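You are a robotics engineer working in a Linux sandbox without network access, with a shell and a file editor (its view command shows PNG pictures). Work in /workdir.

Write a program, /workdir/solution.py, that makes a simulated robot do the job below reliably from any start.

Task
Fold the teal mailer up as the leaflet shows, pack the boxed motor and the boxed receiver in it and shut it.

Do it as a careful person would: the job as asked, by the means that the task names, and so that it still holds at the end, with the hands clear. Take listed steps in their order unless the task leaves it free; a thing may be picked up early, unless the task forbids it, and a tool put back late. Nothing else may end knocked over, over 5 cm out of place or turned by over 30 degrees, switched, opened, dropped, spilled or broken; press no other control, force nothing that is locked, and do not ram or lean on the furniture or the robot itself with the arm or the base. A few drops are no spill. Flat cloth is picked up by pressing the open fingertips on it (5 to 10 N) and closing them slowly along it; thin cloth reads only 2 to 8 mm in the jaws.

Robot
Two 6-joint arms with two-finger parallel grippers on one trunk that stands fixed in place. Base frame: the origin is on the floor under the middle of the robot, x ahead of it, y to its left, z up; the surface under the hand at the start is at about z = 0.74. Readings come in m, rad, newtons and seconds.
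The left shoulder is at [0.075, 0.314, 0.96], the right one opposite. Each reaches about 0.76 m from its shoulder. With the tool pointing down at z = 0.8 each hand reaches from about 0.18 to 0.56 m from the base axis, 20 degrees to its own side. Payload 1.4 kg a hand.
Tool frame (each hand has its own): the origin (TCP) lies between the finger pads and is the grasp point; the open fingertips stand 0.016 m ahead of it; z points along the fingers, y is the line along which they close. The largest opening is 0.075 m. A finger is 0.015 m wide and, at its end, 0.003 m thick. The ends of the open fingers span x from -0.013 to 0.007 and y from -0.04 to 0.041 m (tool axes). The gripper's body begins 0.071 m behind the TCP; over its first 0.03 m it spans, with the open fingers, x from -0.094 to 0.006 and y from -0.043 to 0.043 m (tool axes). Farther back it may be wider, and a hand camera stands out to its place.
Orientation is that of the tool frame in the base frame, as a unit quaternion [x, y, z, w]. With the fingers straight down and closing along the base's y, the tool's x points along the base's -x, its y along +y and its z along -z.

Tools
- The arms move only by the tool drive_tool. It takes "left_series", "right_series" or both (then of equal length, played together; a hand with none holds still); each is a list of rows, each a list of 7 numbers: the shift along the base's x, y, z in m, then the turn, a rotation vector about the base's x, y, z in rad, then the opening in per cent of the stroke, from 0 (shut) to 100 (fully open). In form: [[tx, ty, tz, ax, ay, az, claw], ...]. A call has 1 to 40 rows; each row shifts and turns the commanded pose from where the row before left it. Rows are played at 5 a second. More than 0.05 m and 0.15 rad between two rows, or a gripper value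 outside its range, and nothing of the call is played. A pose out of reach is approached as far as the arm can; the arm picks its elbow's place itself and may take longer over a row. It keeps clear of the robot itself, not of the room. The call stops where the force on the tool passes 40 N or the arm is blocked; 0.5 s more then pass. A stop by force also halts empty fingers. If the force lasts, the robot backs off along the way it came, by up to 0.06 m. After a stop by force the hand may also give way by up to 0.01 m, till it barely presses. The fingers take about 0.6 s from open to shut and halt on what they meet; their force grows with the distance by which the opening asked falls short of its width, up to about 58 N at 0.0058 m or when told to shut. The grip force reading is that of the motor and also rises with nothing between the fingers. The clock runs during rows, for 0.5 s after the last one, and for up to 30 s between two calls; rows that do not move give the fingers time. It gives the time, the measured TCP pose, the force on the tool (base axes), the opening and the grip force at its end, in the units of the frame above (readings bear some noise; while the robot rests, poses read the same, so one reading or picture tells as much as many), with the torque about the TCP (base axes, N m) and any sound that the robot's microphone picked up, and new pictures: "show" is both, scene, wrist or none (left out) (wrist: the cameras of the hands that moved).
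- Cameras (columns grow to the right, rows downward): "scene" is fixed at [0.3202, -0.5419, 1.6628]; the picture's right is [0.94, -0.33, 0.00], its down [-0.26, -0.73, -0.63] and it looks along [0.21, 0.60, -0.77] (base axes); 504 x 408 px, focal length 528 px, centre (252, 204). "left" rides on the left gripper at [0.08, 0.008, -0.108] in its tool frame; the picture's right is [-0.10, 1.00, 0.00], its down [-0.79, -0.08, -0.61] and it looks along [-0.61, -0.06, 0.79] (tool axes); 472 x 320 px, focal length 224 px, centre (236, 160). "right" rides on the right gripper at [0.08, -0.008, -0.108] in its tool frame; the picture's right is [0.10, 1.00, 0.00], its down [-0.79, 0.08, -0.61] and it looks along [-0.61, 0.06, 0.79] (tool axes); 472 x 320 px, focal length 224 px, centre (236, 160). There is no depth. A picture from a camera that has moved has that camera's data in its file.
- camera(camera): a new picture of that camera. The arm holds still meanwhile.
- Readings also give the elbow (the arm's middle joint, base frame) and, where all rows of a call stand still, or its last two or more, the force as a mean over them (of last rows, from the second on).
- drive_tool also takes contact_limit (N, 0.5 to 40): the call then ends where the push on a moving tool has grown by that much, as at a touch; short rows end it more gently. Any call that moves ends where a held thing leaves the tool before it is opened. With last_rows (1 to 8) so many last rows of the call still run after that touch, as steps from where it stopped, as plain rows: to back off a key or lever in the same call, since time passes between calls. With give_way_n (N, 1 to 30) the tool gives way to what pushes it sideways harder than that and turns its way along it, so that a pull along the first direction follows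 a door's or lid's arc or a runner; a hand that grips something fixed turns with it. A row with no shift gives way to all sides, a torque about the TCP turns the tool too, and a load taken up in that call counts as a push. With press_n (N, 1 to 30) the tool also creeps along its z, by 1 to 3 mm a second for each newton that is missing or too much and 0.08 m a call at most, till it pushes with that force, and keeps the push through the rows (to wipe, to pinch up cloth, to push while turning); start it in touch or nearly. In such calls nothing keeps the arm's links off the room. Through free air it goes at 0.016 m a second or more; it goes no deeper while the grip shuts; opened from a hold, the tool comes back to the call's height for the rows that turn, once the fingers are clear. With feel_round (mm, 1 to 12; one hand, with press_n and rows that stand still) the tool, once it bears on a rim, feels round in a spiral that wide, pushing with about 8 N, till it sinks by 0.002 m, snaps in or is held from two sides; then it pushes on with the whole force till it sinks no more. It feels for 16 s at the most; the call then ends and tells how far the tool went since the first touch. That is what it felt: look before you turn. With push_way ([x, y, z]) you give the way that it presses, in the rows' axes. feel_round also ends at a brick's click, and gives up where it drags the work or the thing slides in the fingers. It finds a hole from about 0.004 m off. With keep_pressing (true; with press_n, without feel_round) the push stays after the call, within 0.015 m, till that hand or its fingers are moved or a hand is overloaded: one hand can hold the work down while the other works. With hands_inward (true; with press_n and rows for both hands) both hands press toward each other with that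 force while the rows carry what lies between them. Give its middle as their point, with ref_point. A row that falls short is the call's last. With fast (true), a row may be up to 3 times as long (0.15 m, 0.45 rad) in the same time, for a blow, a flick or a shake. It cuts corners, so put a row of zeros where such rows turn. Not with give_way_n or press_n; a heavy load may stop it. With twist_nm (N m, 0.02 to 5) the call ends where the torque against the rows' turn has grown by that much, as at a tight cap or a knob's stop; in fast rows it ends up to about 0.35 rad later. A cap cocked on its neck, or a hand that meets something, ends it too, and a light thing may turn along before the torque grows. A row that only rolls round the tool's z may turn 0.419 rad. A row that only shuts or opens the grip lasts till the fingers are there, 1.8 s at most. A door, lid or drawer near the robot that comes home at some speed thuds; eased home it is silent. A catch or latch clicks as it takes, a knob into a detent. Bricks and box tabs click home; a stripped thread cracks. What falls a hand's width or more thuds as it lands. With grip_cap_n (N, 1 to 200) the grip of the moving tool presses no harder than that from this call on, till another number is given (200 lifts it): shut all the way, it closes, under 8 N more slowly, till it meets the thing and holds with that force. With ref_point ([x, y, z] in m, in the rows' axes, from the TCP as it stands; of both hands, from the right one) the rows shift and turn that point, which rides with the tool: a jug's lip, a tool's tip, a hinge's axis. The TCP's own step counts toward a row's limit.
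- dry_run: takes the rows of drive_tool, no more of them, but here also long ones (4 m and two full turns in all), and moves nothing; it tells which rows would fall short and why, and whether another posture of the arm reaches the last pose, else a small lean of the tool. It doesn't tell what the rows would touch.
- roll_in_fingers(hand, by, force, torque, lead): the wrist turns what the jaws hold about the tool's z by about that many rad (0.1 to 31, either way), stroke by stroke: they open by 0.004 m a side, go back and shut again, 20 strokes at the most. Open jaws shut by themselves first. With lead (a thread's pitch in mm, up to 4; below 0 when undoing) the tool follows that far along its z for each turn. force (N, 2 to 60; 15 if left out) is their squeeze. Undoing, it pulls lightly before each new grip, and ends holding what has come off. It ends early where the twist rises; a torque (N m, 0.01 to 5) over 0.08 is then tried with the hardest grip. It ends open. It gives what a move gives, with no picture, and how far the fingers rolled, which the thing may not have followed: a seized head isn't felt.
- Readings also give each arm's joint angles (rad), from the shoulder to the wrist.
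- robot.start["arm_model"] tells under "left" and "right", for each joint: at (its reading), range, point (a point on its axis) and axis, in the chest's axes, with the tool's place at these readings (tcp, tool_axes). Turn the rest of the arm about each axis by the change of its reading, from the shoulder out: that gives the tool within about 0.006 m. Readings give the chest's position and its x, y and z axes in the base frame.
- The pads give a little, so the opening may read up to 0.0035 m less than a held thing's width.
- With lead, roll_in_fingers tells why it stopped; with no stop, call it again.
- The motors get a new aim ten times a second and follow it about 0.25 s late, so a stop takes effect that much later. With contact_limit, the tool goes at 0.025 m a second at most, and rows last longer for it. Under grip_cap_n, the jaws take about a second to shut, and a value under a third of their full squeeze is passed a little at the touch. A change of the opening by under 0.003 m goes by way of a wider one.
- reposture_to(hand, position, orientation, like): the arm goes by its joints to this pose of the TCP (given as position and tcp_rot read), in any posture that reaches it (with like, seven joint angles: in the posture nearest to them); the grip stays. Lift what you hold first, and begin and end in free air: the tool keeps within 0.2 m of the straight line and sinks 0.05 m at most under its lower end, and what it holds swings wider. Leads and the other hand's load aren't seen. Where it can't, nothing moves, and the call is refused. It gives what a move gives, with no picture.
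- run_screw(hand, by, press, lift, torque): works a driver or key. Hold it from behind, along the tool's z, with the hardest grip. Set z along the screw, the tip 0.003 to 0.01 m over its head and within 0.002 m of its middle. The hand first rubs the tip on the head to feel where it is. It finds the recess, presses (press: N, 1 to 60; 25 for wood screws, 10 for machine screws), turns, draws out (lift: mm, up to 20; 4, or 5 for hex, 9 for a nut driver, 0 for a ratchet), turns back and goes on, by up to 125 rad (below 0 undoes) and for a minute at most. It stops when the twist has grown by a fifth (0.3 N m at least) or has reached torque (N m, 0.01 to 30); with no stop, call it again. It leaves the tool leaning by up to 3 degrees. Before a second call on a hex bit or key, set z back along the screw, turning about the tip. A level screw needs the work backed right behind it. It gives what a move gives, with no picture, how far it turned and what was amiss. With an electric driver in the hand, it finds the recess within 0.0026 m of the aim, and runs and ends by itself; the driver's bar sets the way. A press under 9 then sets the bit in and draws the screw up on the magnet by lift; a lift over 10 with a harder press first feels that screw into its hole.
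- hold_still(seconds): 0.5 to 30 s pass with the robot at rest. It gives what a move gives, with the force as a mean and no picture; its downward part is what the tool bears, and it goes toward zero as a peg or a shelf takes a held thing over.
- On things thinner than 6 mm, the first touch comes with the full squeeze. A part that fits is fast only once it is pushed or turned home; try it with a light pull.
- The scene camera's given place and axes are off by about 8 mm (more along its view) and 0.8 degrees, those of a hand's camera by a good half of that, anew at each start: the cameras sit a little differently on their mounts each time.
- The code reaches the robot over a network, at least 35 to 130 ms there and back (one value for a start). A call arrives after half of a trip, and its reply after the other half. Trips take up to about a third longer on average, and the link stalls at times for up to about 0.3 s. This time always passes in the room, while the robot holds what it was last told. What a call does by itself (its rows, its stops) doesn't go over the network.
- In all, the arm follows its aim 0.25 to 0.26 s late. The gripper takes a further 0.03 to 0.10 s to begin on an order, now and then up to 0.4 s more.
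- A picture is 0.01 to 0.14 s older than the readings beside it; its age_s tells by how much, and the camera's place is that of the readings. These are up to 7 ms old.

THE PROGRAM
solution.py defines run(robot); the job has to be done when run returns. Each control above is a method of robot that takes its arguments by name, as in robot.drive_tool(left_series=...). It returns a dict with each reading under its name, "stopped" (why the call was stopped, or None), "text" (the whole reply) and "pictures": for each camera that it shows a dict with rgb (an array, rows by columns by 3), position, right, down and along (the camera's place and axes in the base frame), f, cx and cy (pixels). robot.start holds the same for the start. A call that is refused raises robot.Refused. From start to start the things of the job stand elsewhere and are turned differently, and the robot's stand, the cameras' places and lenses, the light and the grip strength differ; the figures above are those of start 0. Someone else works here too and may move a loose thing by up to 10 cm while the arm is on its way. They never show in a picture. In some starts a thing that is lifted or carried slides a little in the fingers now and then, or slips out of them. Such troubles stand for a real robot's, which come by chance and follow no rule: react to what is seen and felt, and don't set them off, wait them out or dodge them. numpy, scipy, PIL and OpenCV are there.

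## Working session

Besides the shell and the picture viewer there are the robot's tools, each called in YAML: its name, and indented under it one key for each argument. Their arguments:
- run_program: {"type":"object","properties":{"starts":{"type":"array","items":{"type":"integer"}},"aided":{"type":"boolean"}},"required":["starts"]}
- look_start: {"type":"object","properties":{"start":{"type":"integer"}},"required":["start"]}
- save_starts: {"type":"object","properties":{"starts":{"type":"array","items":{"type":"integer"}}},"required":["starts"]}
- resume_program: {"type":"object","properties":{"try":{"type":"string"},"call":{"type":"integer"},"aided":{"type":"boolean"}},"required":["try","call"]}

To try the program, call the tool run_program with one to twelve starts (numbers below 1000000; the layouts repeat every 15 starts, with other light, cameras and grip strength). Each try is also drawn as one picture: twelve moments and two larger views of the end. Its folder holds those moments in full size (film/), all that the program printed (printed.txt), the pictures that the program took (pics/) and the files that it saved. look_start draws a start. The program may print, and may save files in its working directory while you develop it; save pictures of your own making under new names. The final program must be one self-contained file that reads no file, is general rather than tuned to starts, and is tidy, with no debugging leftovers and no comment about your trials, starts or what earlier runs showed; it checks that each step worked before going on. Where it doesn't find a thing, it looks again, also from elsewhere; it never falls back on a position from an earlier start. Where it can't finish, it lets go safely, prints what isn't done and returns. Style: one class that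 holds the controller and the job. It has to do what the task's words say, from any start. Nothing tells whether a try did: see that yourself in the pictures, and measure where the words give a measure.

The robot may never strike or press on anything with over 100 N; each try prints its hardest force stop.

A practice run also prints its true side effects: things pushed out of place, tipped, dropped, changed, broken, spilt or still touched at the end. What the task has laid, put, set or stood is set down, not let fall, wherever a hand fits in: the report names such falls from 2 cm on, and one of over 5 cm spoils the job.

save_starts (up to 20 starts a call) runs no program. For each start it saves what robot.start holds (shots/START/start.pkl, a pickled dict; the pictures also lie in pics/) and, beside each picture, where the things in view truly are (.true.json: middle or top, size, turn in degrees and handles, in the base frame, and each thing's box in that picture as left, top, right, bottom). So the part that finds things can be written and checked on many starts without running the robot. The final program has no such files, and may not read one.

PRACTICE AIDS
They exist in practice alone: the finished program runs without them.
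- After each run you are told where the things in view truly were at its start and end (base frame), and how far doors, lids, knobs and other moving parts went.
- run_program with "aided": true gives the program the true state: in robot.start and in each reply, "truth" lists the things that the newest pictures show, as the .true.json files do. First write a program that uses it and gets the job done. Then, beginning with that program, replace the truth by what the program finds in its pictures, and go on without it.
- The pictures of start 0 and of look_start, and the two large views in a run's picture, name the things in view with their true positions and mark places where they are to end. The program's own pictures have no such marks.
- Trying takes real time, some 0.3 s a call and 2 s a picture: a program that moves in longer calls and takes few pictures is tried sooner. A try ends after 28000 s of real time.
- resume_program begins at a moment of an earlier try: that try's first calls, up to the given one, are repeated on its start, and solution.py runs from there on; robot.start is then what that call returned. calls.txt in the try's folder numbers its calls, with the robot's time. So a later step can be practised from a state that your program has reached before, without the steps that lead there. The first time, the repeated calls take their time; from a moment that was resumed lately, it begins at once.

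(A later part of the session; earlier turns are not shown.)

```bash
cd /workdir; cat src/0_head.py src/1_arm.py
```

```text
"""Fold a roll-end mailer, pack two boxed parts in it and shut it.

Lengths are in mm and forces in N. The mailer's frame has its origin under the middle of its
floor, x to the right-hand wall, y to the lid and z up. Moves are written for the right hand
(side +1) and mirrored for the left one (side -1). A tool pose is that of the fingertips.
"""
from functools import partial
from types import SimpleNamespace

import cv2
import numpy as np
from scipy.ndimage import map_coordinates
from scipy.spatial.transform import Rotation

RIGHT, LEFT = 1, -1
HANDS = {RIGHT: 'right', LEFT: 'left'}
TABLE = 740.0
CARD = 3.0
TIP_AHEAD = 16.0
STROKE = 75.0
X, Y, Z = np.eye(3)
TCP = np.eye(4) - TIP_AHEAD * np.outer(np.eye(4)[2], np.eye(4)[3])
ROW_UNITS = np.array([1e3, 1e3, 1e3, 1, 1, 1])  # the robot takes rows to four decimals of m and rad

JOINTS = [0, 1, 3, 4, 5, 6]
STIFFNESS = np.array([80, 80, 80, 10, 10, 10]) * 1e3
FRICTION = np.array([4.5, 12, 9.5, 8, 7.5, 7]) * 1e-3
# Spread of the arm's errors: joint zeros, joint gains, sag, place of the base, camera mount.
ERROR_SPREAD = np.r_[[.05] * 6, [.015] * 6, .003, .003, .015, .015, [4] * 3, [.005] * 3,
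                     [5] * 3, [.01] * 3]
LINK_WEIGHTS = np.triu(np.tile([1.5, 1, .5, 1.2], (4, 1))) * 9.81e-3
USUAL_POSTURE = np.array([.4, .8, 1.3, .8, 1.57, 0])
# One finger's cross-sections: distance behind the tip, least x, thickness.
FINGER = np.array([(0, -7, 2.5), (21, -26, 8), (33, -40, 13), (45, -60, 22), (54, -82, 28),
                   (63, -100, 28), (72, -100, 28)])
FINGER_EDGES = np.array([(x, sign * np.interp(behind, FINGER[:, 0], FINGER[:, 2]), -behind)
                         for behind in range(55) for sign in (1, -1)
                         for x in np.linspace(np.interp(behind, FINGER[:, 0], FINGER[:, 1]), 6, 5)])
TIP_CORNER = np.array([5.5, 1.3, 0])

# The flat blank. Each panel: parent, direction away from its crease, place of the crease, outline.
BLANK = {
    'floor': (None, None, 0, [(-83.2, -44.5), (83.2, -44.5), (83.2, 44.5), (-83.2, 44.5)]),
    'front': ('floor', -Y, 44.5, [(80, -44.5), (-80, -44.5), (-80, -100.1), (-10.7, -100.1),
                                  (-7.6, -92.4), (0, -89.3), (7.6, -92.4), (10.7, -100.1),
                                  (80, -100.1)]),
    'back': ('floor', Y, 44.5, [(-80, 44.5), (80, 44.5), (80, 101.3), (-80, 101.3)]),
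    'lid': ('back', Y, 101.3, [(-72, 101.3), (72, 101.3), (72, 187.1), (-72, 187.1)]),
    'tuck': ('lid', Y, 187.1, [(-66.4, 187.1), (66.4, 187.1), (66.4, 220), (61.8, 229.2),
                               (52, 237.5), (-52, 237.5), (-61.8, 229.2), (-66.4, 220)]),
}
for _s in HANDS:
    for _name, _parent, _crease, _outline in [
        ('front ear', 'front', 80, [(80, -98.3), (95, -97.1), (119, -82.6), (119, -52),
                                    (115, -47.5), (80, -47.5)]),
        ('back ear', 'back', 80, [(80, 47.5), (115, 47.5), (119, 52), (119, 82.6), (95, 97.1),
                                  (80, 98.3)]),
        ('wing', 'lid', 72, [(72, 105), (78, 105.5), (88, 109.2), (98, 115.2), (109.2, 127),
                             (118.8, 141), (118.8, 164), (72, 179.3)]),
        ('outer', 'floor', 83.2, [(83.2, -45.6), (140.2, -45.6), (140.2, 45.6), (83.2, 45.6)]),
        ('top', ('outer', _s), 140.2, [(140.2, -41.6), (147.1, -41.3), (147.1, 41.3),
                                       (140.2, 41.6)]),
        ('inner', ('top', _s), 147.1, [(147.1, -41.3), (200, -38.7), (200, 38.7), (147.1, 41.3)]),
    ]:
        BLANK[_name, _s] = (_parent, _s * X, _crease, [(_s * x, y) for x, y in _outline[::_s]])
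PANELS = list(BLANK)
CREASE_MOMENT = 1.4  # N mm for each mm of a crease, once it yields
BLANK_MIDDLE = np.array([0, 45., 0])

# Places over the blank's middle, and attitudes, from which the hand cameras are calibrated.
FIRST_VIEWS = [((120, -90, 130), (20, 40, 25)), ((110, -60, 80), (15, 50, 0)), ((150, -50, 70), (45, 80, 5)),
               ((120, -120, 80), (35, 15, 55)), ((130, -40, 60), (25, 45, 30))]
CLOSE_VIEWS = [((100, -90, 90), (10, 40, 20)), ((170, -50, 45), (45, 90, 0)), ((120, -130, 50), (40, 5, 75)),
               ((90, 0, 60), (55, 85, 5)), ((90, -70, 45), (25, 20, -20)), ((110, -30, 130), (35, 50, 30)),
               ((200, -60, 60), (15, 60, 10))]


class Failed(Exception):
    """A step did not work."""


def frame(rotation=np.eye(3), place=(0, 0, 0)):
    result = np.eye(4)
    result[:3, :3], result[:3, 3] = rotation, place
    return result


def spin(vector):
    """Rotation matrix of a rotation vector."""
    return cv2.Rodrigues(np.asarray(vector, float))[0]


def turn(axis, degrees):
    return spin(np.asarray(axis) * np.radians(degrees))


def turn_between(start, end):
    """Rotation vector that takes one frame's axes to another's."""
    r = end[:3, :3] @ start[:3, :3].T
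    half = np.array([r[2, 1] - r[1, 2], r[0, 2] - r[2, 0], r[1, 0] - r[0, 1]]) / 2
    sine = np.sqrt(half @ half) + 1e-12
    return half * np.arctan2(sine, (r.trace() - 1) / 2) / sine


def cross(a, b):
    return a[..., [1, 2, 0]] * b[..., [2, 0, 1]] - a[..., [2, 0, 1]] * b[..., [1, 2, 0]]


def hinge(axis, point, radians):
    rotation = spin(axis * radians)
    return frame(rotation, point - rotation @ point)


def carry(pose, points):
    return np.asarray(points, float) @ pose[:3, :3].T + pose[:3, 3]


def nudge(pose, twist):
    """A pose shifted by twist[:3] and turned about its own origin by twist[3:]."""
    return frame(spin(twist[3:]) @ pose[:3, :3], pose[:3, 3] + twist[:3])


def twist_between(start, end):
    return np.concatenate([end[:3, 3] - start[:3, 3], turn_between(start, end)])


def attitude(tilt, heading, yaw, skew=0):
    """Axes of the right tool: its camera yawed from the front to the right, its tip tilted
    towards a heading (0 to the lid, 90 to the left), and a last turn about the closing line."""
    return (turn(turn(Z, heading) @ X, tilt) @ turn(Z, yaw + 90) @ np.diag([-1., 1, -1])
            @ turn(Y, skew))


def wrap(degrees, period=360):
    return (degrees + period / 2) % period - period / 2


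class MailerJob:
    """The controller of both arms, the cameras' model of the mailer, and the job's steps."""

    def __init__(self, robot):
        self.robot = robot
        self.reading = robot.start
        self.arms = {side: self.new_arm(side) for side in HANDS}
        self.scene_error = np.zeros(6)
        self.state = np.zeros(2 + len(PANELS))
        self.spread = np.diag(np.r_[400, 400, .01, [1e-6] * (len(PANELS) - 1)])
        self.sightings, self.blank_places, self.fingertips = [], [], {}
        self.build_blank()

    # ---- The arms' geometry ----

    def new_arm(self, side):
        model = self.reading['arm_model'][HANDS[side]]
        chest = np.array(self.reading['chest position']) * 1e3
        axes = np.array(model['axis'])[JOINTS]
        tool = frame(Rotation.from_matrix(np.array(model['tool_axes']).T).as_matrix(),
                     np.array(model['tcp']) * 1e3 + chest) @ frame(place=TIP_AHEAD * Z)
        arm = SimpleNamespace(
            side=side, name=HANDS[side], zero=np.array(model['at'])[JOINTS], tool=tool,
            limits=np.array(model['range'])[JOINTS], axes=axes / np.linalg.norm(axes, axis=1)[:, None],
            points=np.array(model['point'])[JOINTS] * 1e3 + chest, errors=np.zeros(len(ERROR_SPREAD)),
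            local=np.zeros(6), way=np.zeros(6), force=np.zeros(3))
        arm.screws = np.array([(hinge(axis, point, np.pi / 2) - hinge(axis, point, -np.pi / 2)) / 2
                               for axis, point in zip(arm.axes, arm.points)])
        arm.opening = min(STROKE, self.reading[arm.name + '_gripper_width'] * 1e3)
        self.read_arm(arm)
        arm.aim, arm.wanted = arm.read, arm.joints
        arm.goal = self.true_pose(arm, arm.joints)
        arm.mount = np.linalg.inv(arm.read) @ self.given_camera(self.reading['pictures'][arm.name])
        return arm

    def read_arm(self, arm):
        reading = self.reading
        arm.read = frame(Rotation.from_quat(reading[arm.name + '_tcp_rot']).as_matrix(),
                         np.array(reading[arm.name + '_position']) * 1e3) @ frame(place=TIP_AHEAD * Z)
        arm.joints = self.solve(arm, arm.read, np.array(reading[arm.name + '_joint angles'])[JOINTS])[0]
        arm.width = reading[arm.name + '_gripper_width'] * 1e3

    @staticmethod
    def chain(arm, joints):
        """The ideal arm's tip pose, with a point on each joint's axis and those axes."""
        angles = (joints - arm.zero)[:, None, None]
        links = np.eye(4) + np.sin(angles) * arm.screws + (1 - np.cos(angles)) * (arm.screws @ arm.screws)
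        for index in range(1, 6):
            links[index] = links[index - 1] @ links[index]
        points = (links[:, :3, :3] @ arm.points[..., None])[..., 0] + links[:, :3, 3]
        return links[5] @ arm.tool, points, (links[:, :3, :3] @ arm.axes[..., None])[..., 0]

    def levers(self, arm, joints):
        """How the tip moves with each joint."""
        pose, points, axes = self.chain(arm, joints)
        return cross(axes, pose[:3, 3] - points)

    def solve(self, arm, target, joints):
        """The ideal arm's joint angles for a tip pose, and how far they fall short of it."""
        scale = np.r_[1, 1, 1, 200, 200, 200]
        for _ in range(50):
            pose, points, axes = self.chain(arm, joints)
            miss = twist_between(pose, target) * scale
            if np.linalg.norm(miss) < .01:
                break
            slope = np.hstack([cross(axes, pose[:3, 3] - points), 200 * axes]).T
            step = np.linalg.solve(slope.T @ slope + 10 * np.eye(6), slope.T @ miss)
            joints = joints + step * min(1, .4 / np.abs(step).max())
        return joints, np.linalg.norm(miss)

    def joint_errors(self, arm, joints, errors):
        """By how much the joints truly stand off their readings."""
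        pose, points, axes = self.chain(arm, joints)
        middles = np.vstack([(points[1:4] + points[2:5]) / 2, carry(pose, (-35, 0, -130))])
        levers = np.einsum('jk,jki->ji', LINK_WEIGHTS, middles - points[1:5, None])
        result = errors[:6] + errors[6:12] * (joints - USUAL_POSTURE)
        result[1:5] += errors[12:16] * cross(levers, axes[1:5])[:, 2]
        return result

    @staticmethod
    def base_error(errors):
        middle = frame(place=(400, 0, TABLE))
        return nudge(middle, errors[16:22]) @ np.linalg.inv(middle)

    def true_pose(self, arm, joints, errors=None):
        errors = arm.errors if errors is None else errors
        pose = self.chain(arm, joints + self.joint_errors(arm, joints, errors))[0]
        return nudge(self.base_error(errors) @ pose, arm.local)

    def joints_for(self, arm, pose, near):
        """The readings at which the tip truly has this pose."""
        ideal = np.linalg.inv(self.base_error(arm.errors)) @ nudge(pose, -arm.local)
        true, miss = self.solve(arm, ideal, near)
        joints = true - self.joint_errors(arm, true, arm.errors)
        joints = true - self.joint_errors(arm, joints, arm.errors)
        if miss > .5 or (joints < arm.limits[:, 0] + .03).any() or (joints > arm.limits[:, 1] - .03).any():
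            self.log('UNREACH', arm.name, carry(np.linalg.inv(self.mailer()), pose[:3, 3]), joints, miss)  #D
            raise Failed(f'the {arm.name} hand cannot reach its place')
        return joints

    def tip(self, side):
        """Where the fingertips are, in the mailer's frame as the right hand would have it."""
        arm = self.arms[side]
        place = self.true_pose(arm, arm.joints)[:3, 3]
        return carry(np.linalg.inv(self.mailer()), place) * (side, 1, 1)

    # ---- Motion ----

    def at(self, side, place, axes, opening=0, push=(0, 0, 0), origin=None):
        """A waypoint from its right-handed description in the mailer's (or another) frame."""
        origin = self.mailer() if origin is None else origin
        mirror = np.diag([side, 1., 1])
        pose = origin @ frame(mirror @ axes @ np.diag([1., side, 1]), mirror @ place)
        return SimpleNamespace(pose=pose, opening=opening, push=origin[:3, :3] @ mirror @ push)

    def plan(self, arm, waypoints, pace):
        """Rows through the waypoints that allow for the joints' friction and for the push."""
        steps, last = [], SimpleNamespace(pose=arm.goal, opening=arm.opening, push=arm.force)
        for point in waypoints:
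            twist = twist_between(last.pose, point.pose)
            length = max(np.linalg.norm(twist[:3]) / pace, np.linalg.norm(twist[3:]) / min(.12, pace / 150),
                         np.linalg.norm(point.push - last.push) / 3, 1)
            shares = np.linspace(0, 1, int(np.ceil(length - .01)) + 1)[1:]
            if point is waypoints[-1] and np.linalg.norm(twist[:3]) / len(shares) > 8:
                shares = np.r_[shares[:-1], 1 - np.array([.4, .12, 0]) / len(shares)]
            steps += [(nudge(last.pose, twist * share), point.opening,
                       last.push + (point.push - last.push) * share) for share in shares]
            last = point
        after = SimpleNamespace(**vars(arm))
        rows = []
        for pose, opening, push in steps:
            if pose[2, 3] < TABLE - 12:
                raise Failed('a move would go through the table')
            joints = self.joints_for(arm, pose, after.wanted)
            after.way = np.clip(after.way + (joints - after.wanted) / .002, -1, 1)
            lead = FRICTION * after.way + self.levers(arm, joints) @ push / STIFFNESS
            aim = self.chain(arm, joints + lead)[0]
            after.rows = getattr(after, 'rows', [])[:len(rows)] + [(joints, joints + lead, opening)]  #D
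            tcp = after.aim @ TCP
            twist = twist_between(tcp, aim @ TCP)
            parts = int(max(np.linalg.norm(twist[:3]) / 49, np.linalg.norm(twist[3:]) / .148)) + 1
            row = np.round(twist / ROW_UNITS / parts, 4)
            rows += [[*row, opening / STROKE * 100]] * parts
            after.aim = nudge(tcp, row * ROW_UNITS * parts) @ np.linalg.inv(TCP)
            after.wanted, after.goal, after.opening, after.force = joints, pose, opening, push
        return rows, after

    def move(self, paths, pace=35, **options):
        """Take one or both hands through waypoints at `pace` mm a row."""
        plans = {side: self.plan(self.arms[side], path, pace) for side, path in paths.items()}
        count = max(len(rows) for rows, _ in plans.values())
        series = {}
        for side, (rows, after) in plans.items():
            rows += [[0] * 6 + rows[-1][6:]] * (count - len(rows))
            series[after.name + '_series'] = np.array(rows, float).tolist()
            vars(self.arms[side]).update(vars(after))
        for first in range(0, count, 40):
            self.reading = self.robot.drive_tool(
                **{name: rows[first:first + 40] for name, rows in series.items()}, **options)
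            self.calls += 1  #D
            for arm in self.arms.values():
                self.read_arm(arm)
            self.trace(paths)  #D
            if 'left the tool' in (self.reading['stopped'] or ''):  #D
                for side in paths: self.start_afresh(self.arms[side])  #D
                return self.move({s: p[-1:] for s, p in paths.items()}, pace, **options)  #D
            if self.reading['stopped'] or 'approached as far' in self.reading['text']:
                for side in paths:
                    self.start_afresh(self.arms[side])
                raise Failed('an arm was stopped on its way')

    def start_afresh(self, arm):
        """After a stop the robot aims at where the hand is."""
        arm.aim, arm.wanted, arm.goal = arm.read, arm.joints, self.true_pose(arm, arm.joints)
        arm.way, arm.force = np.zeros(6), np.zeros(3)

    def felt(self, side):
        """The force that the tip exerts, from how far the joints trail their aims (base axes)."""
        arm = self.arms[side]
        trail = self.solve(arm, arm.aim, arm.joints)[0] - arm.joints - FRICTION * arm.way
        return np.linalg.lstsq(self.levers(arm, arm.joints) / (STIFFNESS * FRICTION)[:, None],
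                               trail / FRICTION, rcond=None)[0]

    def here(self, side, shift=(0, 0, 0), opening=None):
        """The hand's present goal as a waypoint, shifted along the base's axes."""
        arm = self.arms[side]
        return SimpleNamespace(pose=frame(place=shift) @ arm.goal, push=np.zeros(3),
                               opening=arm.opening if opening is None else opening)
```

```bash
cd /workdir; cat src/2_see.py src/3_cal.py src/4_lay.py
```

```text
    # ---- The mailer's model ----

    def build_blank(self):
        """A map of the flat blank's panels, and points along their edges."""
        self.panel_map = np.zeros((720, 840), np.uint8)
        points, normals, owners = [], [], []
        for index, (_, _, _, outline) in enumerate(BLANK.values()):
            outline = np.array(outline, float)
            cv2.fillPoly(self.panel_map, [np.int32(((outline + (210, 110)) * 2 - .5) * 8)], index + 1, shift=3)
            for start, end in zip(outline, np.roll(outline, -1, 0)):
                length = np.linalg.norm(end - start)
                count = int(length / 4)
                points += [start + (end - start) * (k + .5) / count for k in range(count)]
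                normals += [np.array([end[1] - start[1], start[0] - end[0], 0]) / length] * count
                owners += [index] * count
        self.edge_points, self.edge_normals, self.edge_owners = map(np.array, (points, normals, owners))
        self.edge_is_cut = self.panel_at(self.edge_points + self.edge_normals[:, :2]) == 0
        self.rides_on = np.eye(len(PANELS), dtype=bool)
        for index, (parent, *_) in enumerate(BLANK.values()):
            if parent:
                self.rides_on[index] |= self.rides_on[PANELS.index(parent)]

    def panel_at(self, points):
        cells = np.clip((points + (210, 110)) * 2, 0, (839, 719)).astype(int)
        return self.panel_map[cells[..., 1], cells[..., 0]]

    def mailer(self, state=None):
        """The state holds the mailer's x, y and yaw, then the angle of each crease."""
        x, y, yaw = (self.state if state is None else state)[:3]
        return frame(spin(Z * yaw), (x, y, TABLE))

    def angle(self, panel):
        return np.degrees(self.state[2 + PANELS.index(panel)])

    def expect(self, panel, degrees, doubt):
        """Note where a crease should now stand, give or take `doubt` degrees."""
        index = 2 + PANELS.index(panel)
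        self.state[index] = np.radians(degrees)
        self.spread[index], self.spread[:, index] = 0, 0
        self.spread[index, index] = np.radians(doubt) ** 2

    def panel_frames(self, state):
        """For each panel: where its flat coordinates lie, its crease's axis and a point on that."""
        frames, axes, pivots = [self.mailer(state)], [Z], [self.mailer(state)[:3, 3]]
        for (parent, away, crease, _), angle in zip(list(BLANK.values())[1:], state[3:]):
            held_by, axis, pivot = frames[PANELS.index(parent)], cross(away, Z), away * crease + Z * CARD / 2
            frames.append(held_by @ hinge(axis, pivot, angle))
            axes.append(held_by[:3, :3] @ axis)
            pivots.append(carry(held_by, pivot))
        return np.array(frames), np.array(axes), np.array(pivots)

    def depths(self, frames, eye, targets):
        """Where the rays from the eye meet each panel, as a share of the way to their targets."""
        result = np.full((len(frames), len(targets)), np.inf)
        for index, pose in enumerate(frames):
            start, rays = (eye - pose[:3, 3]) @ pose[:3, :3], (targets - eye) @ pose[:3, :3]
            for face in (0, CARD):
                share = (face - start[2]) / np.where(np.abs(rays[:, 2]) < 1e-6, 1e-6, rays[:, 2])
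                hit = (share > 0) & (self.panel_at(start[:2] + rays[:, :2] * share[:, None]) == index + 1)
                result[index, hit] = np.minimum(result[index, hit], share[hit])
        return result

    # ---- Pictures ----

    @staticmethod
    def given_camera(picture):
        axes = np.array([picture[key] for key in ('right', 'down', 'along')]).T
        return frame(Rotation.from_matrix(axes).as_matrix(), np.array(picture['position']) * 1e3)

    def wrist_camera(self, arm, tip, errors):
        return tip @ nudge(arm.mount, errors[22:])

    def take(self, side):
        """A view from a hand's camera, or with side 0 from the scene camera."""
        name = HANDS.get(side, 'scene')
        reply = self.robot.camera(camera=name)
        picture = reply['pictures'][name]
        self.calls += 1  #D
        self.keep_truth(reply)  #D
        rgb = picture['rgb'].astype(np.float32)
        red, green, blue = np.moveaxis(rgb, 2, 0)
        teal = (np.clip(((green - red) / (green + red + 10) - .06) / .14, 0, 1)
                * np.clip((.14 - np.abs((blue - green) / (blue + green + 10) + .01)) / .04, 0, 1))
        view = SimpleNamespace(side=side, rgb=rgb, teal=teal, tint=green - red, focal=picture['f'],
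                               centre=np.array([picture['cx'], picture['cy']]) - .5)
        if side:
            arm = self.arms[side]
            arm.local = np.zeros(6)
            tip = self.true_pose(arm, arm.joints)
            view.joints, view.pivot = arm.joints, tip[:3, 3]
            view.camera, view.doubt = self.wrist_camera(arm, tip, arm.errors), np.r_[[1.2] * 3, [.004] * 3]
        else:
            given = self.given_camera(picture)
            view.pivot = given[:3, 3]
            view.camera, view.doubt = nudge(given, self.scene_error), np.r_[[1] * 3, [.001] * 3]
        view.twist = np.zeros(6)
        view.hidden = self.robot_mask(view)
        return view

    @staticmethod
    def camera_of(view):
        pivot = frame(place=view.pivot)
        return nudge(pivot, view.twist) @ np.linalg.inv(pivot) @ view.camera

    def project(self, view, points):
        local = carry(np.linalg.inv(self.camera_of(view)), points)
        return view.centre + view.focal * local[..., :2] / np.maximum(local[..., 2:], 5)

    def on_level(self, view, pixels, height):
        """The points at a height over the table that these pixels show."""
        camera = self.camera_of(view)
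        rays = np.c_[(pixels - view.centre) / view.focal, np.ones(len(pixels))] @ camera[:3, :3].T
        return camera[:3, 3] + rays * ((TABLE + height - camera[2, 3]) / np.minimum(rays[:, 2], -1e-3))[:, None]

    @staticmethod
    def hand_shape(width):
        """Convex pieces of a hand, by their corners in the tip's frame."""
        def block(*spans):
            return np.stack(np.meshgrid(*spans), -1).reshape(-1, 3)
        pieces = [block((-102, 7), (-47, 47), (-102, -76)), block((-74, -14), (-30, 30), (-215, -100)),
                  block((-100, 7), (-28 - width / 2, 28 + width / 2), (-80, -72))]
        for sign in (1, -1):
            cuts = [block((least, 6), sign * (width / 2 + np.array([0, thick])), [-behind])
                    for behind, least, thick in FINGER]
            pieces += [np.vstack(pair) for pair in zip(cuts, cuts[1:])]
        return pieces + [block((-15, 75), (-13, 13), (-144, -134)), block((72, 106), (-20, 20), (-152, -120))]

    def robot_mask(self, view):
        """The part of a picture that the robot may cover."""
        mask = np.zeros(view.teal.shape, np.uint8)
        cube = np.stack(np.meshgrid(*[(-1, 1)] * 3), -1).reshape(-1, 3)
        to_camera = np.linalg.inv(view.camera)
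        for side, arm in self.arms.items():
            tip = self.true_pose(arm, arm.joints)
            pieces = [carry(tip, piece) for piece in self.hand_shape(arm.width)]
            if side == view.side:
                pieces = pieces[:-2]
            else:
                points = self.chain(arm, arm.joints)[1]
                pieces += [np.vstack([a + 36 * cube, b + 36 * cube]) for a, b in zip(points, points[1:])]
            for piece in pieces:
                piece = piece[carry(to_camera, piece)[:, 2] > 10]
                if len(piece) > 2:
                    pixels = np.clip(self.project(view, piece), -3000, 3000).astype(np.int32)
                    cv2.fillConvexPoly(mask, cv2.convexHull(pixels), 1)
        return cv2.dilate(mask, np.ones((7, 7), np.uint8))

    @staticmethod
    def sample(image, pixels, outside=0):
        return map_coordinates(image, [pixels[..., 1], pixels[..., 0]], order=1, cval=outside)

    def visible_edges(self, view, state):
        """The edge points that should show in a view as a step from teal to another colour."""
        frames, axes, pivots = self.panel_frames(state)
        eye = self.camera_of(view)[:3, 3]
        poses = frames[self.edge_owners]
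        upper = np.einsum('ni,ni->n', eye - poses[:, :3, 3], poses[:, :3, 2]) > CARD / 2
        points = np.einsum('nij,nj->ni', poses[:, :3, :3], np.c_[self.edge_points, CARD * upper]) + poses[:, :3, 3]
        normals = np.einsum('nij,nj->ni', poses[:, :3, :3], self.edge_normals)
        pixels = self.project(view, points)
        keep = np.flatnonzero(self.sample(view.hidden, pixels, 1) == 0)
        points, normals, pixels, faces = points[keep], normals[keep], pixels[keep], poses[keep, :3, 2]
        along = self.project(view, points + cross(faces, normals)) - pixels
        across = along[:, ::-1] * (1, -1) / np.maximum(np.linalg.norm(along, axis=1), 1e-6)[:, None]
        zoom = np.einsum('ni,ni->n', self.project(view, points + normals) - pixels, across)
        across *= np.sign(zoom)[:, None]
        back = points + faces * np.where(upper[keep], -CARD, CARD)[:, None]
        rim = np.einsum('ni,ni->n', self.project(view, back) - pixels, across)
        distance = np.linalg.norm(points - eye, axis=1)
        camera = self.camera_of(view)
        outward = across @ camera[:3, :2].T * (distance / view.focal)[:, None]
        inside, outside = np.split(self.depths(frames, eye, np.vstack(
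            [points - 1.5 * outward, points + (2 + np.maximum(rim, 0))[:, None] * outward])), 2, axis=1)
        owners = self.edge_owners[keep]
        own = inside[owners, np.arange(len(keep))]
        cut = self.edge_is_cut[keep]
        usable = (np.isfinite(own) & (inside.min(0) > own - 1 / distance) & (np.abs(zoom) > .1)
                  & np.where(cut, (rim > 1.2) & (outside.min(0) > 1) | np.isinf(outside.min(0)),
                             (rim < 0) & np.isinf(outside.min(0))))
        return SimpleNamespace(points=points[usable], pixels=pixels[usable], across=across[usable],
                               owners=owners[usable], axes=axes, pivots=pivots)

    def find_steps(self, view, edges, reach):
        """For each edge point, how far off the nearest clear step lies and how clear it is."""
        span = int(min(30, 2.5 * reach.max() + 2))
        offsets = np.arange(-span - 2, span + 2.1, .5)
        line = edges.pixels[:, None] + edges.across[:, None] * offsets[:, None]
        teal, tint = self.sample(view.teal, line, np.nan), self.sample(view.tint, line)
        teal[self.sample(view.hidden, line) > 0] = np.nan
        step = np.nan_to_num(np.minimum(teal[:, :-8], teal[:, 1:-7] + .3) - np.minimum(teal[:, 6:-2], teal[:, 8:]))
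        step *= np.clip((tint[:, 3:-5] - tint[:, 5:-3]) / (.25 * np.abs(tint[:, :-8]) + 3), 0, 2) / 4 + .5
        rows = np.arange(len(step))
        best = np.argmax(step * np.exp(-.5 * (offsets[4:-4] / (1.5 * reach[:, None] + 1.5)) ** 2), axis=1)
        window = np.minimum.accumulate(tint[rows[:, None], best[:, None] + np.arange(9)][:, 1:], axis=1)
        share = (window - window[:, -1:]) / (window[:, :1] - window[:, -1:] + 1e-3)
        return offsets[best] + .25 + share.sum(1) / 2, np.clip((step[rows, best] - .2) / .4, 0, 1)

    def edge_slopes(self, view, edges):
        """How each edge point moves across its edge with the state and with the camera."""
        camera = self.camera_of(view)
        local = carry(np.linalg.inv(camera), edges.points)
        pull = np.c_[edges.across, -np.einsum('ni,ni->n', edges.across, local[:, :2]) / local[:, 2]]
        pull = pull * (view.focal / local[:, 2:]) @ camera[:3, :3].T
        swing = cross(edges.axes, edges.points[:, None] - edges.pivots)
        by_state = np.c_[pull[:, :2], np.einsum('nki,ni->nk', swing, pull) * self.rides_on[edges.owners]]
        return by_state, -np.c_[pull, cross(edges.points - view.pivot, pull)]

    def fit(self, views, state, spread, start=None, widths=(12, 8, 5, 3, 2, 1.2, .8, .8)):
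        """Fit the model's edges to the views. Gives the state, its spread and the share of edges found."""
        size = len(state)
        prior = np.diag(np.r_[np.zeros(size), np.concatenate([view.doubt ** 2 for view in views])])
        prior[:size, :size] = spread
        mean = np.r_[state, np.zeros(6 * len(views))]
        guess = np.r_[state if start is None else start, np.concatenate([view.twist for view in views])]
        for width in widths:
            matrix = np.linalg.inv(prior)
            vector = matrix @ (mean - guess)
            found, sought = np.zeros((2, len(PANELS)))
            for number, view in enumerate(views):
                edges = view.edges = self.visible_edges(view, guess[:size])
                if not len(edges.points):
                    continue
                slopes = np.zeros((len(edges.points), len(guess)))
                slopes[:, :size], slopes[:, size + 6 * number:][:, :6] = self.edge_slopes(view, edges)
                reach = np.clip(np.sqrt(np.einsum('ni,ij,nj->n', slopes, prior, slopes)), .8, width)
                misses, clear = self.find_steps(view, edges, reach)
                weights = clear / (1 + (misses / reach) ** 2) ** 2 / (reach + .4) ** 2
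                matrix += slopes.T @ (slopes * weights[:, None])
                vector += slopes.T @ (weights * misses)
                view.hits = (clear > .3) & (np.abs(misses) < 1.5)
                found += np.bincount(edges.owners, view.hits, len(PANELS))
                sought += np.bincount(edges.owners, minlength=len(PANELS))
            guess = guess + np.linalg.solve(matrix, vector)
            for view, twist in zip(views, guess[size:].reshape(-1, 6)):
                view.twist = twist
        return SimpleNamespace(state=guess[:size], spread=np.linalg.inv(matrix)[:size, :size], found=found,
                               sought=sought, share=found.sum() / max(sought.sum(), 30),
                               certainty=matrix[size:, size:])

    def silhouette(self, view, state):
        mask = np.zeros(view.teal.shape, np.uint8)
        to_camera = np.linalg.inv(self.camera_of(view))
        for pose, (*_, outline) in zip(self.panel_frames(state)[0], BLANK.values()):
            points = carry(pose, np.c_[outline, np.full(len(outline), CARD / 2)])
            points = points[carry(to_camera, points)[:, 2] > 10]
            if len(points) > 2:
                cv2.fillPoly(mask, [np.int32(np.clip(self.project(view, points), -3000, 3000) * 8)], 1, shift=3)
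        return mask

    def from_above(self, view, image, middle, half, cell):
        """An image redrawn as a map of the table about `middle`, rows along x and columns along y."""
        ticks = np.arange(-half, half + 1, cell)
        grid = np.stack(np.meshgrid(middle[0] + ticks, middle[1] + ticks, [TABLE + CARD], indexing='ij'), -1)
        pixels = self.project(view, grid[:, :, 0]).astype(np.float32)
        return cv2.remap(image.astype(np.float32), pixels[..., 0], pixels[..., 1], cv2.INTER_LINEAR)

    def search(self, views, state, half, yaws):
        """The state with the place and yaw at which the mailer best covers the teal in the views."""
        cell, size = 4, 252
        maps = [self.from_above(view, (2 * view.teal - 1) * (1 - view.hidden), state, half + size, cell)
                for view in views]
        best = (-np.inf, state)
        for yaw in yaws:
            trial = np.r_[state[:2], state[2] + np.radians(yaw), state[3:]]
            score = 0
            for view, evidence in zip(views, maps):
                if state[3:].any():
                    shape = self.from_above(view, self.silhouette(view, trial), state, size, cell)
                else:
                    ticks = np.arange(-size, size + 1, cell)
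                    flat = np.stack(np.meshgrid(ticks, ticks, indexing='ij'), -1) @ spin(Z * trial[2])[:2, :2]
                    shape = np.float32(self.panel_at(flat) > 0)
                score = score + cv2.matchTemplate(evidence, shape, cv2.TM_CCORR)
            trial[:2] += np.array(np.unravel_index(np.argmax(score), score.shape)) * cell - half
            best = max(best, (score.max(), trial), key=lambda pair: pair[0])
        return best[1]

    def look(self, *sides, shift=4):
        """Update the mailer's model from these cameras; it may have slid by `shift` mm."""
        since = self.calls  #D
        views = [self.take(side) for side in sides]
        spread = self.spread + np.diag(np.r_[shift, shift, shift / 150, [.01] * (len(PANELS) - 1)] ** 2)
        start = self.state.copy()
        true = self.true_angles(since)  #D
        self.save_look(views, spread, true)  #D
        for p, a in true.items(): start[2 + PANELS.index(p)] = np.radians(a)  #D
        self.state = start  #D
        fit = self.fit(views, self.state, spread, start)
        self.report(views, fit, true)  #D
        if fit.share > .6:
            self.state, self.spread = fit.state, fit.spread
            for view in views:
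                if view.side:
                    self.arms[view.side].local = view.twist
        for arm in self.arms.values():
            arm.goal = self.true_pose(arm, arm.wanted)

    # ---- Learning the arms' and cameras' errors from the flat blank ----

    def sight(self, view, rough):
        """Place a hand's camera against the flat blank, for the calibration."""
        view.doubt = np.r_[[15] * 3, [.05] * 3] if rough else np.r_[[5] * 3, [.02] * 3]
        still = np.eye(len(self.state)) * 1e-10
        state = self.search([view], self.state, 60, range(-9, 10, 3)) if rough else self.state
        fit = self.fit([view], state, still, widths=(16, 12, 8, 8, 5, 5, 3, 2, 1.2, .8, .8))
        self.log('sight', view.side, fit.share, fit.sought.sum(), view.twist[:3], view.twist[3:] * 1e3)  #D
        if fit.share > .75 and fit.found.sum() > 70:
            noise = np.linalg.inv(fit.certainty) + np.diag(np.r_[[.7] * 3, [.0025] * 3] ** 2)
            self.sightings[-1].append((view.side, view.joints, np.linalg.cholesky(np.linalg.inv(noise)).T,
                                       np.linalg.inv(self.mailer(state)) @ self.camera_of(view)))

    def tip_corners(self, width):
        return np.array([(TIP_CORNER + Y * width / 2) * (1, sign, 1) for sign in (1, -1)])

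    def find_fingertips(self, side, views):
        """The pixels of both open fingertips, in what the views of a hand have in common."""
        arm, view = self.arms[side], views[0]
        colours = np.array([each.rgb[..., ::2] - each.rgb[..., 1:2] for each in views])
        colourful = np.median(np.linalg.norm(colours, axis=3), axis=0)
        local = carry(np.linalg.inv(arm.mount), self.tip_corners(arm.width))
        found = []
        for guess in view.centre + view.focal * local[:, :2] / local[:, 2:]:
            corner = np.int32(guess) - (30, 30)
            patch = cv2.resize(colourful[corner[1]:, corner[0]:][:70, :60], None, fx=4, fy=4)
            grey = np.uint8(patch < (np.percentile(patch, 3) + np.percentile(patch, 60)) / 2)
            _, labels, stats, _ = cv2.connectedComponentsWithStats(cv2.morphologyEx(grey, cv2.MORPH_OPEN, np.ones((3, 3))))
            if len(stats) < 2:
                return None
            rows, columns = np.nonzero(labels == 1 + np.argmax(stats[1:, cv2.CC_STAT_AREA]))
            found.append(corner + np.array([columns[rows < rows.min() + 8].mean() + .5, rows.min()]) / 4 - .5)
        found = np.array(found)
        self.log('tips', side, found.ravel())  #D
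        return (found - view.centre) / view.focal, arm.width

    def solve_errors(self):
        """The arms' errors, and the blank's places, that explain all sightings best."""
        def sighting(side, joints, weight, camera, values):
            arm, errors = self.arms[side], values[:count]
            seen = self.mailer(values[count:]) @ camera @ np.linalg.inv(self.wrist_camera(arm, np.eye(4), errors))
            return weight @ twist_between(self.true_pose(arm, joints, errors), seen)

        def fingertips(side, rays, width, errors):
            camera = self.wrist_camera(self.arms[side], np.eye(4), errors)
            local = carry(np.linalg.inv(camera), self.tip_corners(width))
            return (local[:, :2] / local[:, 2:] - rays).ravel() / .0015

        count = len(ERROR_SPREAD)
        own = {RIGHT: np.arange(count), LEFT: count + np.arange(count)}
        terms = [(partial(fingertips, side, *seen), own[side]) for side, seen in self.fingertips.items() if seen]
        for place, sightings in enumerate(self.sightings):
            terms += [(partial(sighting, *seen), np.r_[own[seen[0]], 2 * count + 3 * place + np.arange(3)])
                      for seen in sightings]
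        values = np.concatenate([self.arms[RIGHT].errors, self.arms[LEFT].errors] + self.blank_places)
        mean = np.r_[np.zeros(2 * count), values[2 * count:]]
        spread = np.r_[ERROR_SPREAD, ERROR_SPREAD, [30, 30, .1] * len(self.sightings)]
        for tolerance in (1e3, 30, 6, 6):
            matrix, vector = np.eye(len(values)), (mean - values) / spread
            allm = []  #D
            for term, used in terms:
                misfit = term(values[used])
                slopes = np.array([term(values[used] + step) - misfit for step in np.diag(spread[used] * 1e-3)]) * 1e3
                weight = 1 / (1 + misfit @ misfit / tolerance ** 2)
                matrix[np.ix_(used, used)] += weight * slopes @ slopes.T
                vector[used] -= weight * slopes @ misfit
                allm.append(np.linalg.norm(misfit))  #D
            values = values + spread * np.linalg.solve(matrix, vector)
        for side, arm in self.arms.items():
            arm.errors = values[own[side]]
            arm.goal = self.true_pose(arm, arm.wanted)
        self.blank_places = list(values[2 * count:].reshape(-1, 3))
        self.state[:3] = self.blank_places[-1]
        self.log('solved', np.percentile(allm, [50, 90, 100]), np.sqrt(np.mean((values / spread)[:2 * count] ** 2)), self.state[:2], np.degrees(self.state[2]))  #D

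    def square_frame(self, place):
        """A frame on the table that lies as the mailer's does when its lid is farthest from the robot."""
        return self.mailer(np.r_[place[:2], -np.pi / 2])

    def reachable(self, side, point):
        try:
            return self.joints_for(self.arms[side], point.pose, USUAL_POSTURE)[2] < 2.65
        except Failed:
            return False

    def calibrate(self, viewpoints):
        """Look at the flat blank from several places and learn where hands and cameras truly are."""
        origin = self.square_frame(carry(self.mailer(), BLANK_MIDDLE))
        self.sightings.append([])
        self.blank_places.append(self.state[:3].copy())
        views = {side: [] for side in HANDS}
        for number, (place, angles) in enumerate(viewpoints):
            points = {side: self.at(side, place, attitude(*angles), STROKE, origin=origin) for side in HANDS}
            points = {side: [point] for side, point in points.items() if self.reachable(side, point)}
            if points:
                self.move(points)
            for side in points:
                views[side].append(self.take(side))
                self.sight(views[side][-1], rough=len(views[side]) < 3)
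            if number < 2:
                self.solve_errors()
        for side in HANDS:
            if len(views[side]) > 2 and not self.fingertips.get(side):
                self.fingertips[side] = self.find_fingertips(side, views[side])
        self.solve_errors()
        if min(sum(seen[0] == side for seen in self.sightings[-1]) for side in HANDS) < 2:
            raise Failed('the hand cameras did not find the blank')
        view = self.take(0)
        view.doubt = np.r_[[12] * 3, [.015] * 3]
        if self.fit([view], self.state, np.eye(len(self.state)) * 1e-10).share > .6:
            self.scene_error = self.scene_error + view.twist
        self.log('scene', self.scene_error[:3], self.scene_error[3:] * 1e3)  #D

    # ---- Laying things out ----

    def find_blank(self):
        origin = self.square_frame((300, 0))
        self.move({side: [self.at(side, (200, 0, 200), attitude(10, 30, 30), STROKE, origin=origin)] for side in HANDS})
        views = [self.take(side) for side in (0, RIGHT, LEFT)]
        self.state[:3] = 450, 0, 0
        self.state = self.search(views, self.state, 280, range(0, 360, 6))
        self.log('found', self.state[:2], np.degrees(self.state[2]))  #D

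    def drag_blank(self, target):
        """Slide the flat blank under both hands' fingertips until it lies square at the target."""
        final = carry(self.square_frame(target), BLANK_MIDDLE)
        for _ in range(9):
            middle = carry(self.mailer(), BLANK_MIDDLE)
            swing = wrap(-90 - np.degrees(self.state[2]))
            if abs(swing) < 3 and np.linalg.norm(final - middle) < 9:
                return
            swing = np.clip(swing, -60, 60)

            def stroke(side, share, height, push=(0, 0, 0)):
                place = turn(Z, side * swing * (share - .5)) @ (62, 0, height)
                return self.at(side, place, attitude(28, 65, 5), push=push,
                               origin=self.square_frame(middle + (final - middle) * share))

            def pressed(side, share, drag):
                point = stroke(side, share, CARD, (0, 0, -4))
                way = stroke(side, share + .01, CARD).pose[:3, 3] - point.pose[:3, 3]
                point.push = point.push + drag * way / (np.linalg.norm(way) + .01)
                return point

            self.move({side: [stroke(side, 0, 45), stroke(side, 0, 12)] for side in HANDS})
            self.move({side: [stroke(side, 0, CARD), pressed(side, 0, 0)] for side in HANDS}, 4)
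            self.move({side: [pressed(side, share, 2.5) for share in np.linspace(0, 1, 9)] for side in HANDS}, 8)
            self.move({side: [stroke(side, 1, CARD), stroke(side, 1, 15)] for side in HANDS}, 6)
            origin = self.square_frame(final)
            self.move({side: [self.at(side, (100, -70, 90), attitude(15, 40, 20), origin=origin)] for side in HANDS})
            self.state[2] += np.radians(swing)
            self.state[:2] += (final - carry(self.mailer(), BLANK_MIDDLE))[:2]
            self.look(RIGHT, LEFT, shift=15)
        raise Failed('the blank does not follow the fingertips')
```

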